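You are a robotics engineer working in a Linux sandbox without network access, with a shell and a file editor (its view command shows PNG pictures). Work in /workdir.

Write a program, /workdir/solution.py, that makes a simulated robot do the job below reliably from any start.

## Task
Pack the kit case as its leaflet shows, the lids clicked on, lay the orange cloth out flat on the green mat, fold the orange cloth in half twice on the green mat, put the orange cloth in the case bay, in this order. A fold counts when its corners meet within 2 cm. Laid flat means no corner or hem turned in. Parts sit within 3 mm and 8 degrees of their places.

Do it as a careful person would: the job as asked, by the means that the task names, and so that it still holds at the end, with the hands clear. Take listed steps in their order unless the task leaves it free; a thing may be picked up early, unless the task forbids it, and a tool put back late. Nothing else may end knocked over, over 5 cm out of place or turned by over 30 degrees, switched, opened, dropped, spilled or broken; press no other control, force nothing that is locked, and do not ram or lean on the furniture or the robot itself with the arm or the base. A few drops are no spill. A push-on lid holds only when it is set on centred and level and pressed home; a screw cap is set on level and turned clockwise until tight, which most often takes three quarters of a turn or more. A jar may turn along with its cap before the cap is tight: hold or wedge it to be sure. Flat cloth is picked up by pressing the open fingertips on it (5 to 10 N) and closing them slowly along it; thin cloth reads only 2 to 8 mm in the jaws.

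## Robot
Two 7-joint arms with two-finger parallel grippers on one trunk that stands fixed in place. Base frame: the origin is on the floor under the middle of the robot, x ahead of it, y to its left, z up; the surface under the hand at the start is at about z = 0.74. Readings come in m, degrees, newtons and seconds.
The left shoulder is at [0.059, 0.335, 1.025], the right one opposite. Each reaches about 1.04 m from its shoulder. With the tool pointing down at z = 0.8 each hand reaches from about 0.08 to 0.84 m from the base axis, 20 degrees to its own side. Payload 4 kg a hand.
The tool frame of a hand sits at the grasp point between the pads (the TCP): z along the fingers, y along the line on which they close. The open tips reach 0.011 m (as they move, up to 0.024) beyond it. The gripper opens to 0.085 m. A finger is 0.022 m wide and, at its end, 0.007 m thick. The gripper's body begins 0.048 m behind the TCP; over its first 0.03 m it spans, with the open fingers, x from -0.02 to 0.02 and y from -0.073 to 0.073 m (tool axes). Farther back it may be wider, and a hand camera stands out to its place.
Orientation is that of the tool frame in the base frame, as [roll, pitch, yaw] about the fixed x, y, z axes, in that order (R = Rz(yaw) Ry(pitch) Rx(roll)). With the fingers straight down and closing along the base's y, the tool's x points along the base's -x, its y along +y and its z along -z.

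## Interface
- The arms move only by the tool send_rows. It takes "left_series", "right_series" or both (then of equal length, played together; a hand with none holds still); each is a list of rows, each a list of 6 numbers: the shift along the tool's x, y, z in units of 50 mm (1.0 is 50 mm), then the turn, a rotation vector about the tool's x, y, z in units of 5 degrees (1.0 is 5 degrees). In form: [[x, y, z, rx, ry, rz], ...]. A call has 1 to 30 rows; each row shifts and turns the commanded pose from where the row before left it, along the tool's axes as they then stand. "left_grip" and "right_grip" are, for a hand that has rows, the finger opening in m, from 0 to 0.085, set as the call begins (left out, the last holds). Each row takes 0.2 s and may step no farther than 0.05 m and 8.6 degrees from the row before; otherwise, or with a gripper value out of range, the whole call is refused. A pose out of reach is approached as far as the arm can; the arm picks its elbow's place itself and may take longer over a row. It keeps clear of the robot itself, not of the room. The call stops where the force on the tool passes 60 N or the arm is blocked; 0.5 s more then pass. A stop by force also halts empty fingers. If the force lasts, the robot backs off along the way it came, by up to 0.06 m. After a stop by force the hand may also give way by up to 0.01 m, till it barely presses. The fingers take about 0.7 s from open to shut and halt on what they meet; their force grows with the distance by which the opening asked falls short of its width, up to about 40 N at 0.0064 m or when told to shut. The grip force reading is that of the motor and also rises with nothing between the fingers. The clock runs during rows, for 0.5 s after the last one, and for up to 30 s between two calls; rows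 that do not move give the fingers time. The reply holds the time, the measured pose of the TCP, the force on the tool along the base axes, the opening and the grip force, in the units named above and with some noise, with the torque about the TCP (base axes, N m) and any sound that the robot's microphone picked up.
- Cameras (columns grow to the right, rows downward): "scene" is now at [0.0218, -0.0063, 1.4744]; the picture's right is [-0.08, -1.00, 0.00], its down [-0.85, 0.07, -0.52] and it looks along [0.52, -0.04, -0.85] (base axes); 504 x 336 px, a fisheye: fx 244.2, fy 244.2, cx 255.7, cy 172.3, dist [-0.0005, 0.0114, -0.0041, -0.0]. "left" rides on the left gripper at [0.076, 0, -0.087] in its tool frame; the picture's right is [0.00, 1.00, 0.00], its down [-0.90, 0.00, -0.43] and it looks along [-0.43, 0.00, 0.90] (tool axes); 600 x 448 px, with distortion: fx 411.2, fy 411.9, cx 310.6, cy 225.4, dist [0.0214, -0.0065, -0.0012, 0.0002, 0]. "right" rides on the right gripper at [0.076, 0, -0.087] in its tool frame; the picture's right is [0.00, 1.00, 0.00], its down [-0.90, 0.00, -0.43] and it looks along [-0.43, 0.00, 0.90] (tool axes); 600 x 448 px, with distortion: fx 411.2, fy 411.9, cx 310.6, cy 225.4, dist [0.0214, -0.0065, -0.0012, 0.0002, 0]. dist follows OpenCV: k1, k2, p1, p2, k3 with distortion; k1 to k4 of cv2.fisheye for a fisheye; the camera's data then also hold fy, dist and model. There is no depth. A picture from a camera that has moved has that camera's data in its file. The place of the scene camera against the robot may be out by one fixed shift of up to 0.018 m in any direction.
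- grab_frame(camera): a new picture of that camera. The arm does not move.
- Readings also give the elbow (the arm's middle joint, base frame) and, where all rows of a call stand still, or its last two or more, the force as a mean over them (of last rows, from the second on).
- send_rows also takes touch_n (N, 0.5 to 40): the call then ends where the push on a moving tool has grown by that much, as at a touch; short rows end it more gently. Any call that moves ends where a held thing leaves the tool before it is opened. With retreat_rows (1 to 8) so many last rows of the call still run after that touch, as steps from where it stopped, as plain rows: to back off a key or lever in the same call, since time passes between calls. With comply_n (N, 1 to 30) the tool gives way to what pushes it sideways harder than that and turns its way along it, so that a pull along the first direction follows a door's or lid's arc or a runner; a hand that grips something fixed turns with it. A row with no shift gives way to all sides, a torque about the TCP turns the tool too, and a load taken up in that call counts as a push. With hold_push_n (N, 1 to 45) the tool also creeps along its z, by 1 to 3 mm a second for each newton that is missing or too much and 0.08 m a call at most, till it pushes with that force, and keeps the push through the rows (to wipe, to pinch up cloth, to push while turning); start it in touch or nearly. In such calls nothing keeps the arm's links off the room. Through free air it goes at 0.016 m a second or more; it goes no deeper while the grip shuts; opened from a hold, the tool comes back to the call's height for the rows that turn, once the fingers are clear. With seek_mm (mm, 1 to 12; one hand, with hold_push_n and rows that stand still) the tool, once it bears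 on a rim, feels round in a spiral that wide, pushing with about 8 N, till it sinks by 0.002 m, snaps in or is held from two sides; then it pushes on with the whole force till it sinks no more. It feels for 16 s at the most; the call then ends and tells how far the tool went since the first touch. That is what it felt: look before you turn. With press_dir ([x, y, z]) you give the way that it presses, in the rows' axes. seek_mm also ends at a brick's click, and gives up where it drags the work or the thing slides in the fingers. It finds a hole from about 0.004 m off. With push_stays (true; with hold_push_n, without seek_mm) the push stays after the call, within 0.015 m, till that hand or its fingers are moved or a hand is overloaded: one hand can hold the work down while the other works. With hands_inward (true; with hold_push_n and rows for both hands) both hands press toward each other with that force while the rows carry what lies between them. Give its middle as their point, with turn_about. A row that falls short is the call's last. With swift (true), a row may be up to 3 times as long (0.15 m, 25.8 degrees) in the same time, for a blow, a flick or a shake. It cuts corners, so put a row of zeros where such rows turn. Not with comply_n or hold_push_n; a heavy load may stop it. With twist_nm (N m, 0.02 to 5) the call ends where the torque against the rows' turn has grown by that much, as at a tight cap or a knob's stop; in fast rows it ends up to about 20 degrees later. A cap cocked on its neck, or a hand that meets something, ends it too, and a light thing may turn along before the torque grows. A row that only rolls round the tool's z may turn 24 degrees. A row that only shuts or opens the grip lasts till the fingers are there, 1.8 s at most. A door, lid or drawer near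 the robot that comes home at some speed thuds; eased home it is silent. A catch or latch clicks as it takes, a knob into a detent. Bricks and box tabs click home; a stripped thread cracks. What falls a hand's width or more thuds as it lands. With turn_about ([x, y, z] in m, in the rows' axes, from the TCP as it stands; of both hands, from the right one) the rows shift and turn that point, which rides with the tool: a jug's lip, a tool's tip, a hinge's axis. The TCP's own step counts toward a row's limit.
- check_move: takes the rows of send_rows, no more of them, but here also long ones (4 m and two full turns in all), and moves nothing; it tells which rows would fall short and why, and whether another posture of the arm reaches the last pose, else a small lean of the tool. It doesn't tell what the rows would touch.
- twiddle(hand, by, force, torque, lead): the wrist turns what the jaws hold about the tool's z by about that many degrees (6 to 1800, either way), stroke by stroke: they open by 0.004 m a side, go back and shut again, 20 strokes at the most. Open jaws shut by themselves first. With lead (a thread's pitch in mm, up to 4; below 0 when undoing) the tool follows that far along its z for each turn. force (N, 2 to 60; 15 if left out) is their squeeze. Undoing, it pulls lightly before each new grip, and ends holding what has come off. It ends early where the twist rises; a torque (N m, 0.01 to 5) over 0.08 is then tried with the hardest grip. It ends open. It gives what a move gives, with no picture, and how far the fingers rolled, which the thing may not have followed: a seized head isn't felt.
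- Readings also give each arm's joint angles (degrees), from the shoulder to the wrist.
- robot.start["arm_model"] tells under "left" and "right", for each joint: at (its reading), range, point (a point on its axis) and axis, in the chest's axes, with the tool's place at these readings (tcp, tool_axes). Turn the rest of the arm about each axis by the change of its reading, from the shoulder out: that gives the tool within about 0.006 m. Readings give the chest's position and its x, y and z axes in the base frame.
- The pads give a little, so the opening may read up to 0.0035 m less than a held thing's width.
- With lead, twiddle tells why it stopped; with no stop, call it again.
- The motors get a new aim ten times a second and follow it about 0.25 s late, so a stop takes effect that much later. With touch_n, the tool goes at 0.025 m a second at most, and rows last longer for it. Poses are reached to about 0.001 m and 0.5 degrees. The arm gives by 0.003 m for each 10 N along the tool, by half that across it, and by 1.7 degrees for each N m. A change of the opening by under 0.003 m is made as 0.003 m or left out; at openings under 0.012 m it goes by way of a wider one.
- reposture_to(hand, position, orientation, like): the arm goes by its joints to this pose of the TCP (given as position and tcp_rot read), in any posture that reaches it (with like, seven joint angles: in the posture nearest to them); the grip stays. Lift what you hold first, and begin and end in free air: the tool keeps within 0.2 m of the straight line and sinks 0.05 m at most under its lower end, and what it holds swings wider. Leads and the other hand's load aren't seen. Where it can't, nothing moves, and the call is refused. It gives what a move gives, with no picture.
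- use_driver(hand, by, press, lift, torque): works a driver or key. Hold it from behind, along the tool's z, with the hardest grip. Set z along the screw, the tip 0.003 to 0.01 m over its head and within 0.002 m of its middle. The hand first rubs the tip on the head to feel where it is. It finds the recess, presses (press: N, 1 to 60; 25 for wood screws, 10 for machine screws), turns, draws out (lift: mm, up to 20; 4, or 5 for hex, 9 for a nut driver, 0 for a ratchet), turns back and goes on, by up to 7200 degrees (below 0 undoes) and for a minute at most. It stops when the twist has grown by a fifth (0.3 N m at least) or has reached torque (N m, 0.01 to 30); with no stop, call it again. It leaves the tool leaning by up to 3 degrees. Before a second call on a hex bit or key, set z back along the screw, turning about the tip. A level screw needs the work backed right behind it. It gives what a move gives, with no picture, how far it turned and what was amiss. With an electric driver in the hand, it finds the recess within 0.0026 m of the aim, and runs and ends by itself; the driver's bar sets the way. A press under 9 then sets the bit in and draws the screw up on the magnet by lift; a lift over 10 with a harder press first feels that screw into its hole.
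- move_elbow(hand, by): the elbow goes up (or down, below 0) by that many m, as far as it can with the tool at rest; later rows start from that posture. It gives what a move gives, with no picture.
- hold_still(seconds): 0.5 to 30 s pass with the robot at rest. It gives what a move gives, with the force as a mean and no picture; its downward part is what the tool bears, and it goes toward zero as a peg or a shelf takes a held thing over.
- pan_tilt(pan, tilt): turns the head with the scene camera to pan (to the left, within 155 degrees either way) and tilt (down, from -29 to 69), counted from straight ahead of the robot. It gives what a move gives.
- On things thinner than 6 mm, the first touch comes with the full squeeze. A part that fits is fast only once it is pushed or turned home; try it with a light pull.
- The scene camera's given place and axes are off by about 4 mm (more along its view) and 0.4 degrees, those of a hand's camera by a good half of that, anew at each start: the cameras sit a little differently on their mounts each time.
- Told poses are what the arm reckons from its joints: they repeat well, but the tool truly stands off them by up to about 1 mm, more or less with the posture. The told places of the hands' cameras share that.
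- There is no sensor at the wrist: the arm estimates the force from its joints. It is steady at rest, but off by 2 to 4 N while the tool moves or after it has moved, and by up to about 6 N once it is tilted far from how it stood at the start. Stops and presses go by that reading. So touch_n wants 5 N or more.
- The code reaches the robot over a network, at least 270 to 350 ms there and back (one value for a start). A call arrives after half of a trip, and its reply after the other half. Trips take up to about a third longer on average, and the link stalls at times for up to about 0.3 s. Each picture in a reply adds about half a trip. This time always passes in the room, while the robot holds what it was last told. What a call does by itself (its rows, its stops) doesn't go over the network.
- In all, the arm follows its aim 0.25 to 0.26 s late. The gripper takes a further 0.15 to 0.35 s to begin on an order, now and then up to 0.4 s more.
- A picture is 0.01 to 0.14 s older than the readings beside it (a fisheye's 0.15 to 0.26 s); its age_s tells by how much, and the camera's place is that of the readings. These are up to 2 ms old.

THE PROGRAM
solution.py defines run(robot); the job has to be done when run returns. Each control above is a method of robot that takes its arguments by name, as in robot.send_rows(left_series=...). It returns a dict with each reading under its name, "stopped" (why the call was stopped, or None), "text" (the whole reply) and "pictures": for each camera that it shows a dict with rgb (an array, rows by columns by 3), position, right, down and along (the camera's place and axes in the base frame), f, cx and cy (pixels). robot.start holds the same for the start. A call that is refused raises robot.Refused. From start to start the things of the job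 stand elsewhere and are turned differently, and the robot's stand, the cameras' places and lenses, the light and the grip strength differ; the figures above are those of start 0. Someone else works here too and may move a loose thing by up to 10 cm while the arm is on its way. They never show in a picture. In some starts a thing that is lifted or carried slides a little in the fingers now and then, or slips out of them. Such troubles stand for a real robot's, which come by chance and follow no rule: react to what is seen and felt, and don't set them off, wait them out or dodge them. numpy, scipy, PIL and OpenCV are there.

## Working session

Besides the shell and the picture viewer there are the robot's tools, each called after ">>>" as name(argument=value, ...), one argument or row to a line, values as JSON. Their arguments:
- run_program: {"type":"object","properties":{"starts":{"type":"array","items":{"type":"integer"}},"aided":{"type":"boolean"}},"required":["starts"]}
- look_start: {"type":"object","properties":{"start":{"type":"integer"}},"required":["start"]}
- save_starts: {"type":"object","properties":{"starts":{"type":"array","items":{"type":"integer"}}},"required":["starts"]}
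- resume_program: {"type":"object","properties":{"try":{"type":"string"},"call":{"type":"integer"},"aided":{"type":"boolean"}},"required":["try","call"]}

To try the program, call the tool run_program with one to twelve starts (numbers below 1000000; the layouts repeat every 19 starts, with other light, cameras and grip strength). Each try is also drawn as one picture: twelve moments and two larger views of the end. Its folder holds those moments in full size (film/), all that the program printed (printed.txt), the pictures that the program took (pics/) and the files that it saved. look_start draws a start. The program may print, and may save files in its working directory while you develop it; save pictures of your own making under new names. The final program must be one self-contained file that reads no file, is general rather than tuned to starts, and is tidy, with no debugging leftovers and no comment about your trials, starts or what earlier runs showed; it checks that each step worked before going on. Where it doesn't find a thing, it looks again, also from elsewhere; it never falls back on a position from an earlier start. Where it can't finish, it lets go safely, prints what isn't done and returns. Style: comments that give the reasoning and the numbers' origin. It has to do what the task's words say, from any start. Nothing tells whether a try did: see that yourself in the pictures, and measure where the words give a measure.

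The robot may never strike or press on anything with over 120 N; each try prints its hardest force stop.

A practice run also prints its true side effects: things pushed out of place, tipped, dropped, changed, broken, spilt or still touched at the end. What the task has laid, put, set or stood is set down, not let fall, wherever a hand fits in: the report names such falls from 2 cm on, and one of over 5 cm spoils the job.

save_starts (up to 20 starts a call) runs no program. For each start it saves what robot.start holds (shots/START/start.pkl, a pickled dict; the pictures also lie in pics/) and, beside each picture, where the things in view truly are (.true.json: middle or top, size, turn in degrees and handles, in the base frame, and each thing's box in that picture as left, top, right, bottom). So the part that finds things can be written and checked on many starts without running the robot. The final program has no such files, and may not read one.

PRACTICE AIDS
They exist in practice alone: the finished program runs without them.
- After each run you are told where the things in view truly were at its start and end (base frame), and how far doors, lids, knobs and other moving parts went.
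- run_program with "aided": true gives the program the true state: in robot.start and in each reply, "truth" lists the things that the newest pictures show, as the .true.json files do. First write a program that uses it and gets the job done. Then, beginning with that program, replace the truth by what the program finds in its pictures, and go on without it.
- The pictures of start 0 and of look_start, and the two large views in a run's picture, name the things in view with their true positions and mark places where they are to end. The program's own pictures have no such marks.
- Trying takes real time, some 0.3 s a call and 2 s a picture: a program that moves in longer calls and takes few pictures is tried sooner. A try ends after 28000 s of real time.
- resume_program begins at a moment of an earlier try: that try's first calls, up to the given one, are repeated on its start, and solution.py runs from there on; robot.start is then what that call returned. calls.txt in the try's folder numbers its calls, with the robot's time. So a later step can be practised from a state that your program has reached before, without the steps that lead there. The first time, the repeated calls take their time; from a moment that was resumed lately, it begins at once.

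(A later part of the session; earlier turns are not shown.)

```bash
cd /workdir; cat src/30_kit.py src/25_things.py
```

```text
# ---------------------------------------------------------------------------------- packing the kit

PACKER = 'left'                             # the case stands on this hand's side
PUSHER = ('dark', 'pusher')
CARRY_Z = 0.85                              # a held part's foot then clears the packed ones
HOVER_Z = 0.84
FOUND = 0.55                                # a part in view scores about 0.8, anything else under 0.5


def name_of(part):
    return ' '.join(part)


class Kit:
    """Pots into their wells, lids onto their pots, then the pusher, as the leaflet numbers them."""

    def __init__(self, arms, eyes, case, front_view):
        self.arms, self.eyes, self.case = arms, eyes, case
        self.find_case()
        order = self.case.colour_order(front_view)
        say('NOTE', order)
        self.homes = {(colour, kind): well for kind in ('pot', 'lid') for colour, well in zip(order, WELLS)}
        self.homes[PUSHER] = HOLE
        self.packed = set()
        self.places = {}
        self.cloth = np.zeros((0, 2))
        self.taken_at = None

    def loose(self):
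        return [part for part in self.homes if part not in self.packed]

    def find_case(self):
        """From straight above where it last was: first by its colour, then by its edges."""
        for shift in ((-0.05, 0), (-0.10, -0.10), (-0.10, 0.10)):
            view = self.eyes.overhead(PACKER, self.case.xy + shift)
            case, clearness = self.case.refitted([view], 0.008, 0.0013)
            if clearness < 0.65:
                plan = Plan(self.case.xy - 0.35, self.case.xy + 0.35, 0.003)
                xy, yaw, _ = find_rectangle([view], 'wood', CASE, BLOCK_TOP, plan, range(-45, 46, 3))
                case, clearness = Case(xy, yaw).refitted([view], 0.012, 0.0015)
            if clearness >= 0.65:
                self.case = case
                return view
        raise Trouble('the case is not to be seen')

    def survey(self):
        """Find the case and the loose parts; they lie before the case and on the mat."""
        views = [self.find_case()]
        views += [self.eyes.overhead(PACKER, self.case.xy + vec(-0.18, y), WIDE) for y in (0.09, -0.11, -0.31)]
        plan = Plan(self.case.xy - vec(0.45, 0.62), self.case.xy + vec(0.2, 0.32), 0.002)
        self.places = {}
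        self.spot(views, plan)
        cloth = sum(plan.of(view, view.colour('cloth'), TABLE + 0.01) for view in views) \
            > 0.7 * sum(plan.of(view, view.clear, TABLE + 0.01) for view in views) + 0.1
        cloth = cv2.morphologyEx(cloth.astype(np.uint8), cv2.MORPH_OPEN, plan.disc(0.014)) > 0
        self.cloth = plan.xy[cloth & (self.case.distance(plan.xy) > 0.01)][::7]

    def spot(self, views, plan):
        """Note where these views show loose parts; gives those that they show."""
        seen = {}
        for part in self.loose():
            found = find_part(views, part, plan, lambda xy: self.case.distance(xy) > 0.005)
            if found and found[0][1] > FOUND:
                seen[part] = found[0][0]
        self.places.update(seen)
        return seen

    def grasp_yaw(self, part, opening):
        """The yaw that leaves the open fingers and their links most room."""
        xy = self.places[part]

        def room(yaw):
            along = np.array([side * (opening / 2 + out) for side in (1, -1) for out in (0.004, 0.02)])
            fingers = xy + along[:, None] * heading(yaw + 90)
            gaps = [0.03, self.case.distance(fingers).min()]
            gaps += [norm(fingers - place).min() - SHAPES[other[1]].radius
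                     for other, place in self.places.items() if other != part]
            if len(self.cloth):
                gaps.append(norm(fingers[:, None] - self.cloth).min() + 0.005)
            return min(gaps) - 1e-5 * abs(yaw - 90)

        return max(range(70, 250, 10), key=room)

    def close_look(self, part, opening):
        """Hover over the part and find it again: it may have been moved meanwhile."""
        for _ in range(3):
            if part not in self.places:
                self.survey()
                continue
            self.arms.rise([PACKER], HOVER_Z)
            xy = self.places[part]
            view = self.eyes.look_from(PACKER, pose(xy, HOVER_Z, self.grasp_yaw(part, opening)), opening)
            if part not in self.spot([view], Plan(xy - 0.13, xy + 0.13, 0.002)):
                del self.places[part]
            elif norm(self.places[part] - xy) < 0.01:
                return
        raise Trouble(f'the {name_of(part)} is not to be found')

    def take(self, part):
        """Grip the standing part.  Gives its foot in the tool's axes, and the in-hand fit of that."""
        arms, shape = self.arms, SHAPES[part[1]]
        opening = 2 * shape.radius + 0.018
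        self.close_look(part, opening)
        grip = pose(self.places[part], TABLE + shape.grip, self.grasp_yaw(part, opening))
        arms.go(PACKER, shifted(grip, z=shape.height - shape.grip + 0.025), speed=0.1)
        if arms.go(PACKER, grip, speed=0.025, settle=1, touch_n=7)['stopped']:
            raise Trouble(f'the fingers met something on their way to the {name_of(part)}')
        # 9 mm under the width gives the full squeeze, so that the part does not swing in the pads.
        arms.hold({PACKER: 2 * shape.radius - 0.009}, 2)
        view = self.eyes.look(PACKER)
        xy, clearness = fit_standing([view], part[1], arms.pose(PACKER)[:2], TABLE, 0.005)
        if not self.holds(part) or clearness < 0.6:
            raise Trouble(f'the {name_of(part)} is not in the jaws')
        del self.places[part]
        self.taken_at = grip
        fingertips, axes = arms.pose(PACKER)[:3], arms.frame(PACKER)[1]
        return (at_height(xy, TABLE) - fingertips) @ axes, fit_held(view, part[1], fingertips, axes)

    def holds(self, part):
        return abs(self.arms.width(PACKER) + 0.001 - 2 * SHAPES[part[1]].radius) < 0.004

    def aim(self, part, grasp):
        """Look past the held part at its place.  Gives that place, the part's foot and its tilt."""
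        arms, (foot, (first_shift, first_tilt, _)) = self.arms, grasp
        for _ in range(3):
            yaw = 90 + self.case.yaw
            arms.rise([PACKER], CARRY_Z)
            view = self.eyes.look_from(PACKER, pose(self.case.at(self.homes[part]) + 0.03 * heading(yaw), CARRY_Z, yaw))
            if not self.holds(part):
                raise Trouble(f'the {name_of(part)} has slipped out')
            case, clearness = self.case.refitted([view], 0.005, 0.0007)
            if clearness > 0.6:
                break
            self.find_case()
        else:
            raise Trouble('the case is not where it was seen')
        self.case = case
        place = case.at(self.homes[part])
        if part[1] == 'lid':
            place, score = fit_part([view], (part[0], 'pot'), place, CASE_FLOOR, 0.003)
            if score < 0.4:
                raise Trouble(f'the {part[0]} pot does not stand open in its well')
        shift, tilt, _ = fit_held(view, part[1], arms.pose(PACKER)[:3], arms.frame(PACKER)[1])
        slide, tilt = shift - first_shift, tilt - first_tilt
        say('HELD', part, (foot * 1000).round(1), (slide * 1000).round(1), round(tilt, 1), round(clearness, 2))
        # The fit scatters by half a millimetre and a degree; smaller changes are none.
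        if norm(slide) < 0.0012 and abs(tilt) < 2.5:
            return place, foot, 0.0
        return place, foot + slide * (1, 0, 1), tilt if abs(tilt) > 2.5 else 0.0

    def insert(self, part, place, foot, tilt):
        """Twist the part in like a cork.

        The wells leave 0.6 mm all round, less than the arm's error, and their chamfers are too
        rough to guide a straight push.  While the part turns, friction acts round it and no
        longer against its sliding to the middle.
        """
        arms, shape = self.arms, SHAPES[part[1]]

        def with_foot_at(z, twist):
            yaw = 90 + self.case.yaw + twist
            p = pose(place, z, yaw, tilt * heading(yaw))
            p[:3] -= tool_frame(p)[1] @ foot
            return p

        arms.go(PACKER, with_foot_at(shape.mouth + 0.018, -25), settle=1)
        arms.go(PACKER, with_foot_at(shape.mouth + 0.002, -25), speed=0.05, settle=1)
        twists = [*np.linspace(-25, 25, 8), *np.linspace(25, -25, 9)[1:], -19, -13, -7, 0]
        slow_end = max(shape.mouth - 0.006, shape.seat + 0.002)
        heights = [*np.linspace(shape.mouth + 0.0015, slow_end, 16), *np.linspace(slow_end, shape.seat - 0.002, 5)[1:]]
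        heard = arms.play({PACKER: list(map(with_foot_at, heights, twists))}, touch_n=12)['text']

        def depth_left():
            return (arms.pose(PACKER)[:3] + arms.frame(PACKER)[1] @ foot)[2] - shape.seat

        if part[1] == 'lid' and depth_left() < 0.0045:
            heard += arms.play({PACKER: [arms.pose(PACKER)] * 7}, hold_push_n=25)['text']
        say('INSERT', part, round(depth_left() * 1000, 1), 'snap' in heard)
        return depth_left() < shape.mouth - shape.seat - 0.003, 'snap' in heard

    def let_go(self, part):
        self.taken_at = None
        self.arms.hold({PACKER: 2 * SHAPES[part[1]].radius + 0.012}, 2)
        self.arms.rise([PACKER], CARRY_Z)

    def put_back(self, part):
        """After trouble: a part that is still in the jaws is set down where it stood."""
        arms = self.arms
        if self.taken_at is not None and self.holds(part):
            arms.rise([PACKER], CARRY_Z)
            arms.go(PACKER, pose(self.taken_at[:2], CARRY_Z, self.taken_at[3]))
            arms.go(PACKER, shifted(self.taken_at, z=0.025), speed=0.1)
            arms.go(PACKER, self.taken_at, speed=0.025, touch_n=7)
        self.taken_at = None
        arms.hold({PACKER: 2 * SHAPES[part[1]].radius + 0.018}, 2)
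        arms.rise([PACKER], CARRY_Z)

    def seated(self, part):
        """Does the part stand upright at its place?  Tilted by 8 degrees its top is 5 mm off."""
        yaw, home = 90 + self.case.yaw, self.case.at(self.homes[part])
        view = self.eyes.look_from(PACKER, pose(home + 0.02 * heading(yaw), CARRY_Z + 0.01, yaw), WIDE)
        case, clearness = self.case.refitted([view], 0.005, 0.0007)
        if clearness > 0.6:
            self.case = case
        home = self.case.at(self.homes[part])
        xy, score = fit_part([view], part, home, SHAPES[part[1]].seat, 0.006)
        say('SEATED', part, ((xy - home) * 1000).round(1), round(score, 2), round(clearness, 2))
        return score > 0.4 and norm(xy - home) < (0.005 if part == PUSHER else 0.003)

    def press(self, part):
        """Fingertips on the part's top or rim, with the 30 N that the firmest push fit takes."""
        arms, shape = self.arms, SHAPES[part[1]]
        top = pose(self.case.at(self.homes[part]), shape.seat + shape.height, 90 + self.case.yaw)
        arms.go(PACKER, shifted(top, z=0.025), 0.034 if part[1] == 'pot' else 0.006, settle=2)
        heard = arms.go(PACKER, shifted(top, z=-0.005), speed=0.025, touch_n=6)['text']
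        heard += arms.play({PACKER: [arms.pose(PACKER)] * 8}, hold_push_n=30)['text']
        height = arms.pose(PACKER)[2] - top[2]
        arms.rise([PACKER], CARRY_Z)
        say('PRESS', part, round(height * 1000, 1), 'snap' in heard)
        return 'snap' in heard or height < 0.002

    def put(self, part):
        grasp = self.take(part)
        for _ in range(3):
            entered, clicked = self.insert(part, *self.aim(part, grasp))
            if entered or clicked:
                break
        else:
            raise Trouble(f'the {name_of(part)} does not go in')
        self.let_go(part)
        # The depth is only reckoned from the hand, in which the part may have slid; so look.
        if not ((clicked or part[1] != 'lid') and self.seated(part) or self.press(part) and self.seated(part)):
            raise Trouble(f'the {name_of(part)} does not sit right')
        self.packed.add(part)

    def pack(self):
        self.survey()
        for part in self.loose():
            for _ in range(3):
                try:
                    self.put(part)
                    break
                except Trouble as trouble:
                    say('TROUBLE', trouble)
                    self.put_back(part)
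                    self.places = {}
                    if self.seated(part) and self.press(part):
                        self.packed.add(part)
                        break
            else:
                raise Trouble(f'the {name_of(part)} could not be packed')
        self.find_case()


# ---------------------------------------------------------------------------------- the kit's things
# The case, in its own frame: a tray with 6 mm walls and, along its front, a block with the wells.

CASE = vec(0.236, 0.240)
CASE_FLOOR = TABLE + 0.006
BLOCK_TOP = TABLE + 0.022
WALL_TOP = TABLE + 0.030
BLOCK_BACK = -0.060
WELLS = [vec(-0.089, 0.084), vec(-0.089, 0.024), vec(-0.089, -0.036)]
HOLE = vec(-0.089, -0.090)
BAY_MIDDLE = vec(0.026, 0)
BAY = vec(0.172, 0.228)
LEAFLET_ORDER = ('red', 'yellow', 'blue')   # the pots from left to right

# The parts are turned shapes.  hulls: convex lengths from the top down, as (radius, height).
# rings: edges on the top.  grip: the fingertips' height over the foot.  seat: the foot's height
# once packed.  mouth: the height of the opening that it goes into.
Shape = namedtuple('Shape', 'radius height hulls rings grip seat mouth')
SHAPES = {
    'pot': Shape(0.022, 0.042, [[(0.022, 0), (0.022, 0.042)]], [0.0219, 0.0191],
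                 0.021, CASE_FLOOR, BLOCK_TOP),
    'lid': Shape(0.022, 0.016, [[(0.0219, 0.007), (0.0219, 0.015), (0.0213, 0.016)]], [0.0213],
                 0.0065, CASE_FLOOR + 0.036, CASE_FLOOR + 0.042),
    'pusher': Shape(0.012, 0.056, [[(0.009, 0.030), (0.012, 0.040), (0.012, 0.050), (0.009, 0.056)],
                                   [(0.0088, 0), (0.0088, 0.030)]], [0.009],
                    0.032, CASE_FLOOR, BLOCK_TOP)}


class Case:
    def __init__(self, xy, yaw):
        self.xy, self.yaw = xy, yaw

    def at(self, local):
        return self.xy + turned(local, self.yaw)

    def local(self, xy):
        return turned(xy - self.xy, -self.yaw)

    def distance(self, xy):
        return norm(np.maximum(abs(self.local(xy)) - CASE / 2, 0))

    def covers(self, view):
        """The case's part of a picture, with a margin; its wood is much like the cloth in colour."""
        box = np.concatenate([at_height(strokes(self.at(rectangle(CASE + 0.012)))[:, 0], z)
                              for z in (TABLE, WALL_TOP)])
        hull = cv2.convexHull(view.pixels(box).round().astype(np.int32))
        return cv2.fillConvexPoly(0 * view.clear, hull, 1) > 0

    def edges(self):
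        """The block's top, both edges of each well's chamfer and both of the walls' top."""
        x, y = CASE / 2
        loops = [at_height([(-x, -y), (BLOCK_BACK, -y), (BLOCK_BACK, y), (-x, y)], BLOCK_TOP),
                 at_height([(BLOCK_BACK, -y), (x, -y), (x, y), (BLOCK_BACK, y),
                            (BLOCK_BACK, y - 0.006), (x - 0.006, y - 0.006),
                            (x - 0.006, 0.006 - y), (BLOCK_BACK, 0.006 - y)], WALL_TOP)]
        for middle, radius in [*((well, 0.0226) for well in WELLS), (HOLE, 0.0094)]:
            loops += [at_height(middle + circle(radius + wider), BLOCK_TOP - 0.0015 + wider)
                      for wider in (0, 0.0015)]
        lines = np.concatenate([strokes(loop) for loop in loops])
        return at_height(self.at(lines[..., :2]), lines[..., 2])

    def refitted(self, views, span, step):
        """The case as these views show it, and how clearly.  It turns about its middle well."""
        pivot, lines = self.at(WELLS[1]), self.edges()

        def moved(points, values):
            return at_height(pivot + values[:2] + turned(points[..., :2] - pivot, values[2]), points[..., 2])

        sights = []
        for view in views:
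            covered = cv2.dilate(sum(view.colour(name) for name in LEAFLET_ORDER), np.ones((7, 7)))
            sights.append((view, lines[view.sample(covered, view.pixels(lines.mean(1))[None])[0] < 0.5]))
        degrees = np.degrees(1 / 0.15)          # per metre of shift at the case's far end
        values, clearness = fit_edges(sights, moved, [span, span, span * degrees],
                                      [step, step, step * degrees])
        return Case(moved(at_height(self.xy, 0), values)[:2], self.yaw + values[2]), clearness

    def colour_order(self, view):
        """The colour tags on the front, under the wells; they repeat the leaflet's picture."""
        patch = np.stack(np.meshgrid(np.linspace(-0.012, 0.012, 9), np.linspace(0.006, 0.016, 5)), -1)
        shares = {}
        for index, well in enumerate(WELLS):
            front = np.stack([0 * patch[..., 0] - CASE[0] / 2, well[1] + patch[..., 0]], -1)
            pixels = view.pixels(at_height(self.at(front), TABLE + patch[..., 1]))
            for name in LEAFLET_ORDER:
                shares[index, name] = view.sample(view.colour(name), pixels).mean()
        order = max(itertools.permutations(LEAFLET_ORDER),
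                    key=lambda order: sum(shares[entry] for entry in enumerate(order)))
        return order if min(shares[entry] for entry in enumerate(order)) > 0.3 else LEAFLET_ORDER


def part_edges(view, shape, foot, axes=np.eye(3)):
    """The edges that a part shows to a view: the rings on its top and its outline."""
    def ring(radius, height):
        return foot + at_height(circle(radius), height) @ axes.T

    lines = [strokes(ring(radius, shape.height)) for radius in shape.rings]
    nearer = []
    for hull in shape.hulls:
        points = np.concatenate([ring(*entry) for entry in hull])
        pixels = view.pixels(points).astype(np.float32)
        order = cv2.convexHull(pixels, returnPoints=False)[:, 0]
        outline = strokes(points[order])
        lines.append(outline[[all(cv2.pointPolygonTest(cover, tuple(pixel), False) < 0 for cover in nearer)
                              for pixel in view.pixels(outline.mean(1))]])
        nearer.append(pixels[order])
    return np.concatenate(lines)


def likeness(view, part, xy, z):
    """0 to 1: is the top of the part's colour, set off from what is round it, and open or shut?

    A lid's face is even to within a tenth; inside a pot's rim the light falls off by a fifth
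    or more.
    """
    colour, kind = part
    shape = SHAPES[kind]

    def ring(image, radius, depth=0.0):
        points = at_height(xy + circle(radius), z + shape.height - depth)
        return view.sample(image, view.pixels(points[shown])[None])[0]

    shown = view.sees(at_height(xy + circle(shape.radius), z + shape.height))
    if not shown.any():
        return 0.0
    filled = ring(view.colour(colour), shape.radius - 0.003, 0.002).mean()
    spilt = ring(view.colour(colour), shape.radius + 0.004, 0.006).mean()
    score = min(filled / 0.8, 1) * min((1 - spilt) / 0.4, 1)
    if kind == 'pusher':
        return score if z == TABLE else 1.0     # in the case it is brown on brown
    face = np.array([ring(view.value, radius) for radius in (0.005, 0.011, 0.0172)]) + 0.001
    dark, bright = np.percentile(face, [10, 90])
    under_rim = np.median(face[2] / (ring(view.value, 0.0208) + 0.001))
    shut = (np.clip((dark / bright - 0.82) / 0.08, 0, 1) + np.clip((under_rim - 0.9) / 0.07, 0, 1)) / 2
    return score * (0.4 + 0.6 * (shut if kind == 'lid' else 1 - shut))


def fit_standing(views, kind, xy, z, span):
    """Where near xy a part stands on the level z, and how clear its edges are."""
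    for reach in (span, 0.002):
        sights = [(view, part_edges(view, SHAPES[kind], at_height(xy, z))) for view in views]
        shift, clearness = fit_edges(sights, lambda points, shift: points + at_height(shift, 0),
                                     [reach, reach], [0.001, 0.001])
        xy = xy + shift
    return xy, clearness


def fit_part(views, part, xy, z=TABLE, span=0.012):
    """The same from the views that show its top, with a score of about 0.8 if it is that part."""
    shape = SHAPES[part[1]]
    top = at_height(xy + circle(shape.radius, 12), z + shape.height)
    views = [view for view in views if view.sees(top).mean() > 0.8]
    if not views:
        return xy, 0.0
    xy, clearness = fit_standing(views, part[1], xy, z, span)
    return xy, clearness * np.mean([likeness(view, part, xy, z) for view in views])


def fit_held(view, kind, fingertips, axes):
    """How a part sits in the jaws: its foot's shift in the tool's axes, and its tilt.

    The jaws centre it along y, so it can only slide along x and z and turn about y.
    """
    shape = SHAPES[kind]
    upright = axes @ FINGERS_DOWN
    foot = fingertips - upright[:, 2] * shape.grip
    middle = foot + upright[:, 2] * (shape.grip + shape.height) / 2

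    def moved(points, values):
        turn = Rotation.from_rotvec(axes[:, 1] * values[3], degrees=True).as_matrix()
        return middle + (points - middle) @ turn.T + axes @ values[:3]

    values, clearness = fit_edges([(view, part_edges(view, shape, foot, upright))], moved,
                                  [0.009, 0.001, 0.013, 12], [0.0008, 0.001, 0.001, 3])
    return (moved(foot, values) - foot) @ axes, values[3], clearness


def find_part(views, part, plan, allowed):
    """The places where a part may be, best first, each with its score."""
    colour, kind = part
    shape = SHAPES[kind]
    z = TABLE + shape.height - 0.004
    disc = plan.disc(shape.radius - 0.003).astype(np.float32)
    band = plan.disc(shape.radius + 0.014).astype(np.float32)
    patch, seen = 0, 0
    for view in views:
        mask = plan.of(view, view.colour(colour), z)
        inner, whole = (cv2.filter2D(mask, -1, kernel) for kernel in (disc, band))
        patch = patch + inner / disc.sum() - (whole - inner) / (band.sum() - disc.sum())
        seen = seen + plan.of(view, view.clear, z)
    patch = np.where(allowed(plan.xy), patch / np.maximum(seen, 1), 0)
    found = []
    for _ in range(4):
        xy, value = plan.best(patch)
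        if value < 0.2:
            break
        found.append(fit_part(views, part, xy))
        patch[norm(plan.xy - xy) < 0.03] = 0
    return sorted(found, key=lambda entry: -entry[1])
```

```bash
cd /workdir; cat src/35_outline.py dev/hook.py dev/mk.py dev/z7.py dev/m2.py dev/sum.py
```

```text
# ---------------------------------------------------------------------------------- the cloth's outline

CLOTH = vec(0.354, 0.254)

# inward: the bearing of the corner's bisector.  index: its place along the outline.
Corner = namedtuple('Corner', 'xy inward score index')
Flaw = namedtuple('Flaw', 'xy inward missing')
# yaw: that of the long side.  flaw: how far the outline and the rectangle are apart at the worst.
Sheet = namedtuple('Sheet', 'xy yaw size flaw')


class Outline:
    """The cloth from above, as a closed line with a point every millimetre."""

    def __init__(self, views, masks, plan, z=TABLE):
        # Each spot is taken from the camera most nearly above it: folds stand up from the bench.
        seen = np.array([plan.of(view, view.clear, z) > 0.99 for view in views])
        nearest = np.argmin([norm(plan.xy - view.origin[:2]) for view in views] + 9.0 * ~seen, 0)
        share = np.choose(nearest, [plan.of(view, mask, z) for view, mask in zip(views, masks)])
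        self.shade = np.choose(nearest, [plan.of(view, np.log(view.value + 0.02), z) for view in views])
        mask = cv2.morphologyEx((share > 0.5).astype(np.uint8), cv2.MORPH_CLOSE, plan.disc(0.002))
        contours = cv2.findContours(mask, cv2.RETR_EXTERNAL, cv2.CHAIN_APPROX_NONE)[0]
        contour = max(contours, key=cv2.contourArea, default=None)
        self.area = 0 if contour is None else cv2.contourArea(contour) * plan.step ** 2
        if self.area < 0.025 ** 2:
            raise Trouble('the cloth is not in view')
        self.plan, self.mask = plan, cv2.drawContours(0 * mask, [contour], 0, 1, -1)
        self.middle = plan.xy[self.mask > 0].mean(0)
        line = gaussian_filter1d(plan.place(contour[:, 0]), 0.001 / plan.step, axis=0, mode='wrap')
        run = np.cumsum(norm(line - np.roll(line, 1, 0)))
        self.points = np.stack([np.interp(np.arange(0, run[-1], 0.001), run, values, period=run[-1])
                                for values in line.T], 1)
        well_seen = cv2.erode(seen.any(0).astype(np.uint8), plan.disc(0.003), borderValue=0)
        self.cut_off = self.at(well_seen, self.points) < 0.5

    def at(self, image, points):
        return View.sample(image, self.plan.cell(points).reshape(1, -1, 2)).reshape(points.shape[:-1])

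    def stretch(self, first, last):
        count = len(self.points)
        return self.points[(first + np.arange((last - first) % count + 1)) % count]

    def corners(self):
        """Points where two straight hems meet, best first.

        A fold also makes a point in the outline, but mostly a blunt one with curved sides, shaded
        where it stands up.  The cloth's own corners are square, sharp and evenly lit.
        """
        before, after = (np.roll(self.points, shift, 0) - self.points for shift in (14, -14))
        pointed = (before * after).sum(1) / (norm(before) * norm(after) + 1e-9)
        pointed[self.at(self.mask, self.points + (before + after) / 4) < 0.5] = -1
        peaks = (pointed == maximum_filter1d(pointed, 21, mode='wrap')) & (pointed > -0.75)
        found = []
        for index in np.flatnonzero(peaks & ~maximum_filter1d(self.cut_off, 21, mode='wrap')):
            tip, middles, ways, wobble = self.points[index], [], [], 0
            for hem in (self.stretch(index - 22, index - 4), self.stretch(index + 4, index + 22)):
                _, spread, axes = np.linalg.svd(hem - hem.mean(0))
                middles.append(hem.mean(0))
                ways.append(axes[0] * np.sign(axes[0] @ (hem.mean(0) - tip)))
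                wobble += spread[1] / np.sqrt(len(hem)) / 2
            angle, inward = abs(wrap(bearing(ways[0]) - bearing(ways[1]))), bearing(ways[0] + ways[1])
            runs = np.linalg.lstsq(np.stack([ways[0], -ways[1]], 1), middles[1] - middles[0], rcond=None)[0]
            meeting = middles[0] + runs[0] * ways[0]
            blunt = norm(self.stretch(index - 6, index + 6) - meeting).min()
            fan = heading(inward + np.linspace(-0.33, 0.33, 7) * angle).T
            uneven = self.at(self.shade, tip + np.linspace(0.006, 0.028, 8)[:, None, None] * fan).std()
            misses = vec((angle - 88) / 22, wobble / 0.0005, max(blunt - 0.0015, 0) / 0.002, uneven / 0.06)
            found.append(Corner(meeting if blunt < 0.004 else tip, inward, 4 / (4 + misses @ misses), index))
        return sorted(found, key=lambda corner: -corner.score)

    def between(self, a, b):
        """The shorter way along the outline between two corners: x along its chord, y inward."""
        line = min(self.stretch(a.index, b.index), self.stretch(b.index, a.index), key=len)
        return turned(line - line[0], -bearing(line[-1] - line[0]))

    def chord(self, xy, way):
        """Where the line through xy keeps 25 mm inside the outline: the middle and half length."""
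        steps = np.arange(-0.2, 0.2, 0.002)
        inner = cv2.erode(self.mask, self.plan.disc(0.025))
        inside = steps[self.at(inner, xy + steps[:, None] * heading(way)) > 0.5]
        if not len(inside):
            raise Trouble('the cloth has no room for the fingers')
        return (inside[0] + inside[-1]) / 2, (inside[-1] - inside[0]) / 2

    def flaws(self, sheet):
        """How much may be turned in at each of the sheet's sides, and at each of its corners."""
        sides, corners = [], []
        for quarter in range(4):
            inward, size = sheet.yaw + 90 * quarter, np.roll(sheet.size, quarter)
            line = sheet.xy + turned(np.linspace(*rectangle(size)[[0, 3]], 51), inward)
            gaps = norm(line[:, None] - self.points).min(1)
            sides.append(Flaw(line[25], wrap(inward), max(gaps[6:-6].max(), CLOTH[quarter % 2] - size[0])))
            corners.append(Flaw(line[0], wrap(inward + 45), gaps[0]))
        return sides, corners

    def halving_line(self, sheet, along):
        """A point and the bearing of the line midway between the two ends that lie along that way.

        The cloth keeps a slight shear, so that line is not always square to its sides.
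        """
        x, y = turned(self.points - sheet.xy, -along).T
        ends = abs(y) < 0.8 * abs(y).max()
        slope, offset = np.mean([np.polyfit(y[end], x[end], 1) for end in (ends & (x > 0), ends & (x < 0))], 0)
        return sheet.xy + offset * heading(along), along + 90 - np.degrees(np.arctan(slope))

    def sheet(self):
        """The rectangle that most of the outline follows."""
        def outside(values):
            return (abs(turned(self.points - values[:2], -values[2])) - values[3:] / 2).max(1)

        middle, size, yaw = cv2.minAreaRect(self.points.astype(np.float32))
        values = least_squares(outside, [*middle, yaw, *size], loss='soft_l1', f_scale=0.001,
                               x_scale=[1, 1, 400, 1, 1]).x
        xy, yaw, size = values[:2], values[2], values[3:]
        gaps = norm(xy + turned(rectangle(size), yaw)[:, None] - self.points).min(1)
        flaw = max(abs(outside(values)).max(), gaps.max())
        if size[1] > size[0]:
            yaw, size = yaw + 90, size[::-1]
        return Sheet(xy, wrap(yaw, 180), size, flaw)




# ---- development hook (never in the final program)
import time as _t
_out=open('log.txt','w',buffering=1); _t0=_t.time(); TRUTH={}; _n=[0]
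_troubles=[0]; MAX_TROUBLES=7; MAX_REAL=3600
def say(*a):
    print(*a,file=_out)
    if a and a[0]=='TROUBLE':
        _troubles[0]+=1
        if _troubles[0]>=MAX_TROUBLES: raise SystemExit('too many troubles')
_KNOWN=['clock','chest position','chest axes','head pan, tilt']+[h+'_'+k for h in HANDS for k in['position','tcp_rot','contact_force','moment','grip_width','finger_force','joint angles','elbow','mean force']]+['stops so far']
import os as _os
_last=[None]
def _pic(): return max(_os.listdir('pics'))[:-4]
_call=Arms.call
def _logged(self,control,**a):
    try: r=_call(self,control,**a)
    except Trouble as e: say('REFUSED',e); raise
    _n[0]+=1
    if _t.time()-_t0>MAX_REAL: say('END','real time up'); raise SystemExit('time')
    for t in r.get('truth',[]) or []:
        o=TRUTH.get(t['name']); TRUTH[t['name']]=t
        if 'tilt' in t and (not o or t['centre']!=o['centre'] and norm(vec(*t['centre'])-o['centre'])>.0015 or abs(t['tilt']-o['tilt'])>1) and any(k in t['name'] for k in('pot','pusher','kit case')): say('TRUTH',t['name'],t['centre'],'tilt',t['tilt'],'yaw',t['yaw'])
    if control=='grab_frame':
        t=TRUTH.get('orange cloth'); c=(t['own_corners'],t['lies_open'],t['top_z']) if t else (); say(_n[0],'pic',a['camera'],_pic(),*(c if c!=_last[0] else ())); _last[0]=c; return r
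    extra=[l[:220] for l in r['text'].split('\n') if l.split(':')[0] not in _KNOWN and 'allow a turn' not in l]
    opt={k:v for k,v in a.items() if 'series' not in k and 'grip' not in k and k not in('position','orientation','like')}
    for h in HANDS:
        if h+'_series' in a or a.get('hand')==h:
            p=self.pose(h); say(_n[0],h[0],*['%.4f'%v for v in p[:3]],*['%.0f'%v for v in p[3:]],'F',*r[h+'_contact_force'],'w',r[h+'_grip_width'],r[h+'_finger_force'],'q',*[int(v) for v in r[h+'_joint angles']],'t',r['clock'],round(_t.time()-_t0),opt or '',extra or ''); extra=None
    return r
Arms.call=_logged
# dev/mk.py RUN[,RUN..] ['body'] : solution.py that goes on with the cloth from a moment of one of the RUNs
exec(open('/workdir/dev/t.py').read())
open('/workdir/solution.py','w').write('build failed')
body=sys.argv[2] if len(sys.argv)>2 else 'c.finish()'
body=open(body).read().replace('\n','\n    ') if body.endswith('.py') else body
cache='/workdir/dev/fixes.json'; F=json.load(open(cache)) if os.path.exists(cache) else {}; D={}
for run_ in sys.argv[1].split(','):
    st=run_.split('start')[1]
    if st not in F: F[st]={h:runfix(run_,h).tolist() for h in HANDS}; json.dump(F,open(cache,'w'))
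    D[st]=((layout(int(st))['kit case'][:2]-(.06,.365)).round(4).tolist(),F[st])
src=''.join(open(f).read() for f in sorted(glob.glob('/workdir/src/[0-8]*.py')))+open('/workdir/dev/hook.py').read()+open('/workdir/dev/pre.py').read()
src+=f'''
def run(robot):
    START=_os.getcwd().split('start')[-1]
    mat,fix={D}[START]
    arms,eyes,c=setup(robot,mat)
    for h,f in fix.items(): eyes.fix[h]=vec(*f)
    {body}
'''
compile(src,'s','exec'); open('/workdir/solution.py','w').write(src); print('built',list(D))
def state():
    o=c.look(); s=o.sheet(); say('SHEET', round(o.area / CLOTH.prod(), 3), s.xy.round(4), round(s.yaw, 1), s.size.round(4), round(s.flaw, 4)); return o,s
def C(): eyes.look('right'); return vec(*TRUTH['orange cloth']['own_corners'])
c.folds=int(START=='57')
o,s=state()
if not c.folds:
    c.fold(o,s); o,s=state(); c.turn(o,-s.yaw%180); o,s=state()
C0=vec(*TRUTH['orange cloth']['own_corners']); hold=arms.hold
def spy(grips,*a,**k):
    hold(grips,*a,**k)
    if max(grips.values())<.01: say('NOTE',[arms.width(h) for h in HANDS],((C()-C0)[:,:2]@heading(s.yaw)*1000).round())
arms.hold=spy
for opening in (.046,.046):
    FOLDS[1]=FOLDS[1]._replace(opening=opening)
    try: c.fold(o,s)
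    except Trouble as t: say('TROUBLE',t); c.put_down()
    o,s=state()
    if c.folds==2: break
arms.hold=hold
if s.flaw>.02 or c.folds<2: return
c.stow(s); c.stowed(c.in_bay())
import sys; sys.argv=['x']
exec(open('/workdir/dev/mock.py').read().split("if __name__")[0])
for mat in((.535,-.265),(.685,-.115)):
    mat=vec(*mat); m,c=fake(mat)
    class O:
        middle=mat-(.03,0); points=middle+rectangle(CLOTH); chord=lambda s,xy,w:(0.005,.09); halving_line=lambda s,sheet,along:(sheet.xy,along+90)
    c.fold(O(),Sheet(vec(c.edge+.215,mat[1]+.01),1.,CLOTH,0)); c.fold(O(),Sheet(mat-(.03,0),2,vec(.253,.1755),0)); print('stow'); c.stow(Sheet(vec(c.edge+.12,mat[1]+.07),-89,CLOTH/2,0))
# dev/sum.py RUNPREFIX : one line per start: the steps, and the true corner gaps after the folds
exec(open('/workdir/dev/t.py').read())
def steps(run):
    out=[];C=None;ev=[];n=0;k=0;base=0
    for l in open(f'/workdir/runs/{run}/log.txt'):
        w=l.split()
        if not w: continue
        if w[0].isdigit(): n=int(w[0])
        if len(w)>3 and w[1]=='pic' and '[[' in l: C=np.array(eval(l[l.index('[['):l.index(']]')+2])); op=float(l[l.index(']]')+3:].split()[0])
        if w[0] in('SHEET','BAY'):
            d=lambda i,j:norm(C[i]-C[j])*1e3
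            s=f'{float(w[1]):.2f}' if w[0]=='SHEET' else 'BAY'
            if op<.36 and k and w[0]=='BAY' or max(d(0,3),d(1,2))<60 and d(0,1)<150 and k: s=f'[{n}:{s} F2 {max(d(i,j) for i in range(4) for j in range(4)):.0f}]'
            elif max(d(0,3),d(1,2))<60 and k: s=f'[{n}:{s} F1 {d(0,3):.0f},{d(1,2):.0f}]'
            elif op>.95: s=f'[{n}:{s} z{(C[:,2].max()-.74)*1e3:.0f} f{float(l.split()[-1])*1e3:.0f}]'
            out.append(s); k+=1
        if w[0]=='SPAN': out.append(f'LAY{float(w[1])*1e3:.0f}')
        if w[0]=='STEP': out.append(w[1])
        if "'push_stays'" in l: out.append('stroke')
        if w[0] in('TROUBLE','END','REFUSED'): out.append(f'<{n}:{l.strip()[8:70]}>')
        if w[0]=='PRESS': out.append(l.strip())
    return ' '.join(out)
for run in sorted(os.listdir('/workdir/runs')):
    if any(run.startswith(a) for a in sys.argv[1:]): print(run[9:],steps(run))
```

```bash
cd /workdir; cat dev/z8.py; cat dev/pre.py dev/mock.py; cat src/20_vision.py
```

```text
def state():
    o=c.look(); s=o.sheet(); say('SHEET', round(o.area / CLOTH.prod(), 3), s.xy.round(4), round(s.yaw, 1), s.size.round(4), round(s.flaw, 4)); return o,s
def note(tag):
    eyes.look('scene'); C=vec(*TRUTH['orange cloth']['own_corners'])*1000; p=arms.pose('right')
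    say('NOTE',tag,'lean',round(p[4]),round(arms.pose('left')[4]),'z',round(p[2],3),'dx',*['%.0f'%(C[i,0]-p[0]*1000) for i in(1,2,3,0)],'dy',*['%.0f'%(C[i,1]-p[1]*1000) for i in(1,2,3,0)],'z',*['%.0f'%(C[i,2]-740) for i in(1,2,3,0)])
RIDGE[2]=.002; globals()['WEDGED']=.02
o,s=state()
xy,across=o.halving_line(s,s.yaw)
c.pinch(c.come_over(lambda z, wider: c.pair(xy, z, NARROW + wider, across, 6),.046),.046,2)
c.carry(c.pair(xy,.9,NARROW,across,6))
y=mat[1]+.07
def at(x,z,lean): return {h:reachable(h,p+vec(0,0,0,0,lean,0),vec(1,0)) for h,p in c.pair(vec(c.edge+x,y),z,NARROW,90,6).items()}
def up(x): c.carry(at(x,.9,0),speed=.12,settle=2)
c.carry(at(-.04,.885,0),settle=3); note('hang')
for lean,low in ((0,.765),(0,.79),(-35,.765),(-35,.785),(-55,.77)):
    c.carry(at(-.04,.885,lean),at(-.04,.80,lean),at(.035,low+.013,lean),at(.145,low,lean),speed=.13,settle=1); note(f'edge {lean} {low}')
    c.carry(at(.145+(.015 if low<.775 else 0),.755,lean),speed=.08,settle=1); note('   down')
    up(.05)
c.carry(at(.25,.88,0),at(.25,.88,50)); c.carry(*[at(x,z,50) for x,z in Cloth.slope(.25,.08,.872,.76)],speed=.1,settle=1); note('toward 50'); up(.2)
for lean,d in ((0,.115),(0,.16),(30,.14)):
    c.carry(at(.06,.88,lean),settle=3); c.carry(*[at(x,z,lean) for x,z in Cloth.slope(.06,.06+d,.872,.758)],speed=.1,settle=1); note(f'away {lean} {d}')
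    if lean==0: up(.06)
c.topple(HANDS); o,s=state()
def setup(robot,mat,fix=None):
    arms=Arms(robot); eyes=Eyes(arms); arms.yaw={h:180.*SIDE[h] for h in HANDS}
    for h in HANDS: arms.yaw[h]=arms.pose(h)[3]
    if fix is not None: eyes.fix['right']=vec(*fix)
    return arms,eyes,Cloth(arms,eyes,vec(*mat),Case(vec(*mat)+(.06,.365),0))
def corners(eyes,tag='',cam='scene'):
    eyes.look(cam); C=vec(*TRUTH['orange cloth']['own_corners']); say('NOTE',tag,' '.join('%.0f,%.0f,%.0f'%tuple((p-(0,0,.74))*1000) for p in C)); return C
FIX20=[-0.00016589,0.00169048,0.00128623,-0.00177518,0.00647707,0.00168987]
exec(open('/workdir/dev/t.py').read())
class Mock:
    class Refused(Exception): pass
    def __init__(s,verbose=False):
        s.F={h:tool_frame(Arms.rest(h)) for h in HANDS}; s.w={h:.085 for h in HANDS}; s.t=0; s.n=0; s.start=s.read(); s.verbose=verbose; s.paths=[]; s.span=.35
    def read(s,stopped=None):
        r={'stopped':stopped,'text':'','clock':s.t}
        for h in HANDS:
            r[h+'_position']=s.F[h][0]; r[h+'_tcp_rot']=Rotation.from_matrix(s.F[h][1]).as_euler('xyz',degrees=True); r[h+'_grip_width']=max(s.w[h],.0031); r[h+'_contact_force']=[0,0,0]; r[h+'_finger_force']=0; r[h+'_joint angles']=[0]*7
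        return r
    def send_rows(s,**a):
        s.n+=1; stopped=None; N=max(len(a.get(h+'_series',[])) for h in HANDS); assert 1<=N<=30
        for h in HANDS:
            if h+'_grip' in a: s.w[h]=a[h+'_grip']; assert h+'_series' in a
        for k in range(N):
            for h in HANDS:
                if h+'_series' not in a: continue
                r=np.array(a[h+'_series'][k]); assert norm(r[:3])<=1 and norm(r[3:])*5<=8.6,(h,r)
                p,R=s.F[h]; s.F[h]=(p+R@r[:3]*.05,R@Rotation.from_rotvec(r[3:]*5,degrees=True).as_matrix())
                if 'touch_n' in a and (s.F[h][0]+TIP*s.F[h][1][:,2])[2]<.7415: stopped='as much as was asked'
            if 'touch_n' in a and len([h for h in HANDS if h+'_series' in a])==2 and norm(s.F['left'][0]-s.F['right'][0])>s.span: stopped='as much as was asked'; s.span=.2
            s.t+=.2; s.paths.append(dict(s.F))
            if stopped: break
        s.t+=.85
        return s.read(stopped)
def fake(mat,verbose=True):
    m=Mock(); arms=Arms(m); arms.yaw={h:180.*SIDE[h] for h in HANDS}; eyes=Eyes(arms); eyes.look=lambda c:None
    play=arms.play
    def p(paths,*a,**k):
        r=play(paths,*a,**k)
        if verbose and len(next(iter(paths.values())))>2: print(m.n,round(m.t),len(next(iter(paths.values()))),*[h[0]+' %.3f %.3f %.3f %.0f %.0f %.0f'%tuple(arms.pose(h))+' r%.0f'%yaw_room(h,arms.pose(h)) for h in paths],k or '')
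        return r
    arms.play=p
    return m,Cloth(arms,eyes,vec(*mat),Case(vec(*mat)+(.06,.365),0))
if __name__=='__main__':
    mat=vec(*eval(sys.argv[1])); m,c=fake(mat); e=c.edge
    cs={'left':Corner(mat+(.03,.06),-60,.9,0),'right':Corner(mat+(.1,-.06),110,.9,0)}
    class O:
        def corners(s): return list(cs.values())
    c.outline=lambda *a:O(); m.span=.23
    O.middle=mat-(.03,0); O.points=O.middle+rectangle(CLOTH); O.chord=lambda s,xy,w:(0.005,.09)
    c.spread(dict(cs)); print('turn'); c.turn(O(),-100); c.turn(O(),100); print('drape'); c.drape(O(),25)
    O.halving_line=lambda s,sheet,along:(sheet.xy,along+90)
    if len(sys.argv)>2:
        S=Sheet(vec(c.edge+.215,mat[1]+.01),1.,CLOTH,0); print('f1'); c.fold_once(O(),S)
        print('f2'); c.fold_again(O(),Sheet(vec(c.edge+.18,mat[1]+.05),bearing(mat)+25,vec(.253,.1755),0)); print('stow'); c.stow(Sheet(vec(c.edge+.15,mat[1]+.06),-89,CLOTH/2,0)); c.put_down()
# ---------------------------------------------------------------------------------- pictures
# A colour is (hue, half width of its hue band, least saturation), with room for a colour cast.

COLOURS = {'red': (-2, 11, 0.45), 'yellow': (45, 10, 0.55), 'blue': (224, 25, 0.40),
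           'green': (148, 35, 0.18), 'cloth': (19, 13, 0.36), 'wood': (24, 16, 0.30),
           'dark': (15, 13, 0.25)}
GRID = 0.05                                 # pitch of the lines printed on the mat
MAT = vec(0.46, 0.41)


def finger_reach(width):
    """How far the fingertips stand beyond the TCP: they swing on 57 mm links."""
    return TIP - 0.057 * (1 - np.cos(np.arcsin((width / 2 - 0.005) / 0.057)))


class View:
    """A picture and its camera.  fix is a shift and a turn of the camera along its own axes."""

    def __init__(self, picture, fix=np.zeros(6)):
        self.rgb = np.ascontiguousarray(picture['rgb'], np.uint8)
        self.told = vec(*picture['position']), np.array(
            [picture[axis] for axis in ('right', 'down', 'along')], float).T
        self.focal = vec(picture['f'], picture.get('fy', picture['f']))
        self.centre = vec(picture['cx'], picture['cy'])
        self.dist = vec(*picture.get('dist', [0] * 5))
        self.fisheye = picture.get('model') == 'fisheye'
        self.smooth = cv2.GaussianBlur(self.rgb.astype(np.float32) / 255, (0, 0), 0.7)
        self.hue, self.saturation, self.value = cv2.split(
            cv2.cvtColor(self.smooth, cv2.COLOR_RGB2HSV))
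        self.clear = np.ones(self.value.shape, np.uint8)
        self.correct(fix)

    def correct(self, fix):
        origin, axes = self.told
        self.origin = origin + axes @ fix[:3]
        self.axes = axes @ Rotation.from_rotvec(fix[3:]).as_matrix()

    def hide_fingers(self, tcp, axes, width):
        """Mark what the hand's own fingers cover: each pad and the links that widen behind it."""
        reach, inner = finger_reach(width), width / 2

        def box(half, across, along):
            return list(itertools.product((-half, half), across, along))

        pad = box(0.012, (inner + 0.0005, inner + 0.009), (reach + 0.001, reach - 0.039))
        knuckle = box(0.014, (inner + 0.006, inner + 0.021), (reach - 0.022, reach - 0.045))
        links = box(0.021, (0.03, inner + 0.04), (-0.045, -0.055))
        for corners, side in itertools.product((pad, pad[2:4] + pad[6:] + knuckle, knuckle + links), (1, -1)):
            pixels = self.pixels(tcp + vec(*corners) * (1, side, 1) @ axes.T)
            cv2.fillConvexPoly(self.clear, cv2.convexHull(pixels.round().astype(np.int32)), 0)

    def pixels(self, points):
        local = (points - self.origin) @ self.axes
        flat = local[..., :2] / np.maximum(local[..., 2:], 1e-3)
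        flat = flat * np.minimum(1, (30 if self.fisheye else 1.6) / (norm(flat)[..., None] + 1e-9))
        x, y = flat[..., 0], flat[..., 1]
        r2 = x * x + y * y + 1e-12
        if self.fisheye:
            angle = np.arctan(np.sqrt(r2))
            bent = angle * np.polyval([*self.dist[3::-1], 1], angle ** 2)
            return flat * (bent / np.sqrt(r2))[..., None] * self.focal + self.centre
        k1, k2, p1, p2, k3 = self.dist
        radial = 1 + r2 * (k1 + r2 * (k2 + r2 * k3))
        return np.stack([x * radial + 2 * p1 * x * y + p2 * (r2 + 2 * x * x),
                         y * radial + 2 * p2 * x * y + p1 * (r2 + 2 * y * y)], -1) \
            * self.focal + self.centre

    def rays(self, pixels):
        """Directions in the camera's own axes."""
        flat = ((np.asarray(pixels, float) - self.centre) / self.focal).reshape(-1, 1, 2)
        straighten = cv2.fisheye.undistortPoints if self.fisheye else cv2.undistortPoints
        return at_height(straighten(flat, np.eye(3), self.dist).reshape(-1, 2), 1.0)

    def hit(self, rays, z=TABLE):
        """Where rays meet the level z."""
        ways = rays @ self.axes.T
        return self.origin[:2] + ways[:, :2] * ((z - self.origin[2]) / np.minimum(ways[:, 2], -1e-3))[:, None]

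    def colour(self, name):
        hue, band, least = COLOURS[name]
        return ((abs(wrap(self.hue - hue)) < band) & (self.saturation > least)
                & (self.value > 0.08) & (self.clear > 0)).astype(np.uint8)

    def gradients(self):
        """The colour gradient's squares and product, summed over the three channels."""
        soft = cv2.GaussianBlur(self.smooth, (0, 0), 0.7)
        gy, gx = np.gradient(soft, axis=(0, 1)) / (soft.max(2, keepdims=True) + 0.15)
        return np.stack([(gx * gx).sum(2), (gx * gy).sum(2), (gy * gy).sum(2)], -1) \
            * self.clear[..., None]

    def edge(self, pixels, normals):
        """How clear an edge runs across each normal, 0 to 1; grain alone gives about 0.2."""
        nx, ny = normals.T
        weights = np.stack([nx * nx, 2 * nx * ny, ny * ny], -1).astype(np.float32)
        square = (self.sample(self.gradients, pixels) * weights).sum(-1)
        slope = np.sqrt(np.maximum(square, 0))
        return slope / (slope + 0.025)

    def sees(self, points):
        return self.sample(self.clear, self.pixels(points).reshape(1, -1, 2))[0] > 0.9

    @staticmethod
    def sample(image, pixels):
        """The image at those pixels (an array of rows by columns by 2); zero outside it."""
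        return cv2.remap(image.astype(np.float32), pixels.astype(np.float32), None, cv2.INTER_LINEAR)


class Plan:
    """A raster over the bench: rows run along x, columns along y."""

    def __init__(self, low, high, step):
        self.low, self.step = vec(*low), step
        self.xy = np.stack(np.meshgrid(*(np.arange(a, b, step) for a, b in zip(low, high)),
                                       indexing='ij'), -1)

    def of(self, view, image, z=TABLE):
        return view.sample(image, view.pixels(at_height(self.xy, z)))

    def place(self, points):
        """From OpenCV's (column, row) to the base frame."""
        return self.low + self.step * np.asarray(points, float)[..., ::-1]

    def cell(self, xy):
        return ((np.asarray(xy) - self.low) / self.step)[..., ::-1]

    def disc(self, radius):
        size = 2 * int(round(radius / self.step)) + 1
        return cv2.getStructuringElement(cv2.MORPH_ELLIPSE, (size, size))

    def best(self, score):
        index = np.unravel_index(np.argmax(score), score.shape)
        return self.xy[index], score[index]


def grid_rays(view):
    """Rays through the middles of the mat's pale lines, found as ridges of brightness."""
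    mat = cv2.morphologyEx(view.colour('green'), cv2.MORPH_CLOSE, np.ones((5, 5)))
    mat = cv2.erode(mat, np.ones((11, 11)), borderValue=0) > 0
    level = cv2.GaussianBlur(np.log(view.smooth.mean(2) + 0.02), (0, 0), 1.2)
    gy, gx = np.gradient(level)
    (gxy, gxx), gyy = np.gradient(gx), np.gradient(gy, axis=0)
    bend = (gxx + gyy) / 2 - np.hypot((gxx - gyy) / 2, gxy) - 1e-9
    across = 0.5 * np.arctan2(2 * gxy, gxx - gyy) + np.pi / 2
    offset = -(gx * np.cos(across) + gy * np.sin(across)) / bend
    if not mat.any():
        return np.zeros((0, 3))
    rows, columns = np.nonzero(mat & (abs(offset) < 0.6) & (bend < 0.4 * np.percentile(bend[mat], 2)))
    shift = offset[rows, columns, None] * heading(np.degrees(across[rows, columns])).T
    pixels = np.stack([columns, rows], 1) + shift
    return view.rays(pixels[::max(len(pixels) // 700, 1)])


def calibrate(views):
    """How a hand's camera really sits on its mount.

    The grid lies still while the hand turns, so there is one shift and turn of the camera that
    makes all views agree on it.  The prior is the stated 2 to 3 mm and quarter of a degree.
    """
    rays = [grid_rays(view) for view in views]
    points = np.concatenate([view.hit(r) for view, r in zip(views, rays)])
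    if len(points) < 300:
        raise Trouble("the mat's grid is not in view")
    middle = points.mean(0)

    def beat(angle):
        return np.exp(2j * np.pi * turned(points - middle, -angle) / GRID).mean(0)

    angle = max(np.arange(-45, 45, 0.5), key=lambda a: abs(beat(a)).sum())
    guess = np.r_[np.zeros(6), np.angle(beat(angle)) * GRID / 2 / np.pi, np.radians(angle)]

    def misfit(x):
        for view in views:
            view.correct(x[:6])
        seen = np.concatenate([view.hit(r) for view, r in zip(views, rays)])
        off = wrap(turned(seen - middle, -np.degrees(x[8])) - x[6:8], GRID)
        nearest = np.where(abs(off[:, 0]) < abs(off[:, 1]), off[:, 0], off[:, 1])
        return np.r_[nearest, x[:3] * 0.3, x[3:6] * 0.2]

    room = np.repeat([0.012, 0.02, 0.02], 3)
    bounds = guess - room, guess + room
    for loss, scale in (('soft_l1', 0.001), ('cauchy', 0.0004)):
        guess = least_squares(misfit, guess, bounds=bounds, loss=loss, f_scale=scale, x_scale=0.001).x
    if np.median(abs(misfit(guess))) > 0.001:
        raise Trouble("the views of the mat's grid do not agree")
    return guess[:6]


def strokes(corners, closed=True):
    """A line through the corners as pieces of about 4 mm, each given by its two ends."""
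    corners = np.asarray(corners, float)
    pieces = []
    for a, b in list(zip(corners, np.roll(corners, -1, 0)))[:None if closed else -1]:
        stops = np.linspace(a, b, max(round(norm(b - a) / 0.004), 1) + 1)
        pieces += zip(stops, stops[1:])
    return np.array(pieces)


def fit_edges(sights, moved, spans, steps):
    """Move a model till its edges lie on those in the pictures.

    sights pairs each view with the model's strokes in it; moved(points, values) places them.
    All values within the spans are tried, so that no single edge can catch the fit, and then
    twice more on finer steps.  Gives the values and the mean clearness of the edges.
    """
    best, steps = np.zeros(len(spans)), vec(*steps)
    counts = np.ceil(spans / steps)
    sights = [(view, lines[view.sees(lines.mean(1))]) for view, lines in sights]
    sights = [(view, lines) for view, lines in sights if len(lines)]
    if not sights:
        return best, 0.0
    for _ in range(3):
        trials = np.array(list(itertools.product(*(np.arange(-n, n + 1) for n in counts))))
        total = 0
        for view, lines in sights:
            ends = view.pixels(moved(lines, best))
            middle, run = ends.mean(1), ends[:, 1] - ends[:, 0]
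            normals = run[:, ::-1] * (1, -1) / (norm(run)[:, None] + 1e-9)
            rates = [view.pixels(moved(lines, best + step)).mean(1) - middle for step in np.diag(steps)]
            total = total + view.edge(middle + np.tensordot(trials, rates, 1), normals).sum(1)
        best = best + trials[np.argmax(total)] * steps
        steps, counts = steps / 3, [3] * len(steps)
    return best, total.max() / sum(len(lines) for _, lines in sights)


def rectangle(size):
    return np.array([(-1, -1), (1, -1), (1, 1), (-1, 1)]) * size / 2


def find_rectangle(views, colour, size, z, plan, yaws=(0,)):
    """Where a colour fills a rectangle and not the 3 cm round it: middle, yaw and a score to 1."""
    seen = sum(plan.of(view, view.clear, z) for view in views)
    votes = sum(plan.of(view, view.colour(colour), z) for view in views) - seen / 2
    share = votes / np.maximum(seen, 1)
    reach = int((norm(size) / 2 + 0.045) / plan.step)
    around = np.stack(np.mgrid[-reach:reach + 1, -reach:reach + 1], -1) * plan.step
    found = []
    for yaw in yaws:
        out = (abs(turned(around, -yaw)) - size / 2).max(-1)
        inside, band = out < 0, (out >= 0) & (out < 0.03)
        score = cv2.filter2D(share, -1, inside / inside.sum() - band / band.sum(),
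                             borderType=cv2.BORDER_CONSTANT)
        xy, value = plan.best(score)
        found.append((xy, yaw, value))
    return max(found, key=lambda entry: entry[2])
```

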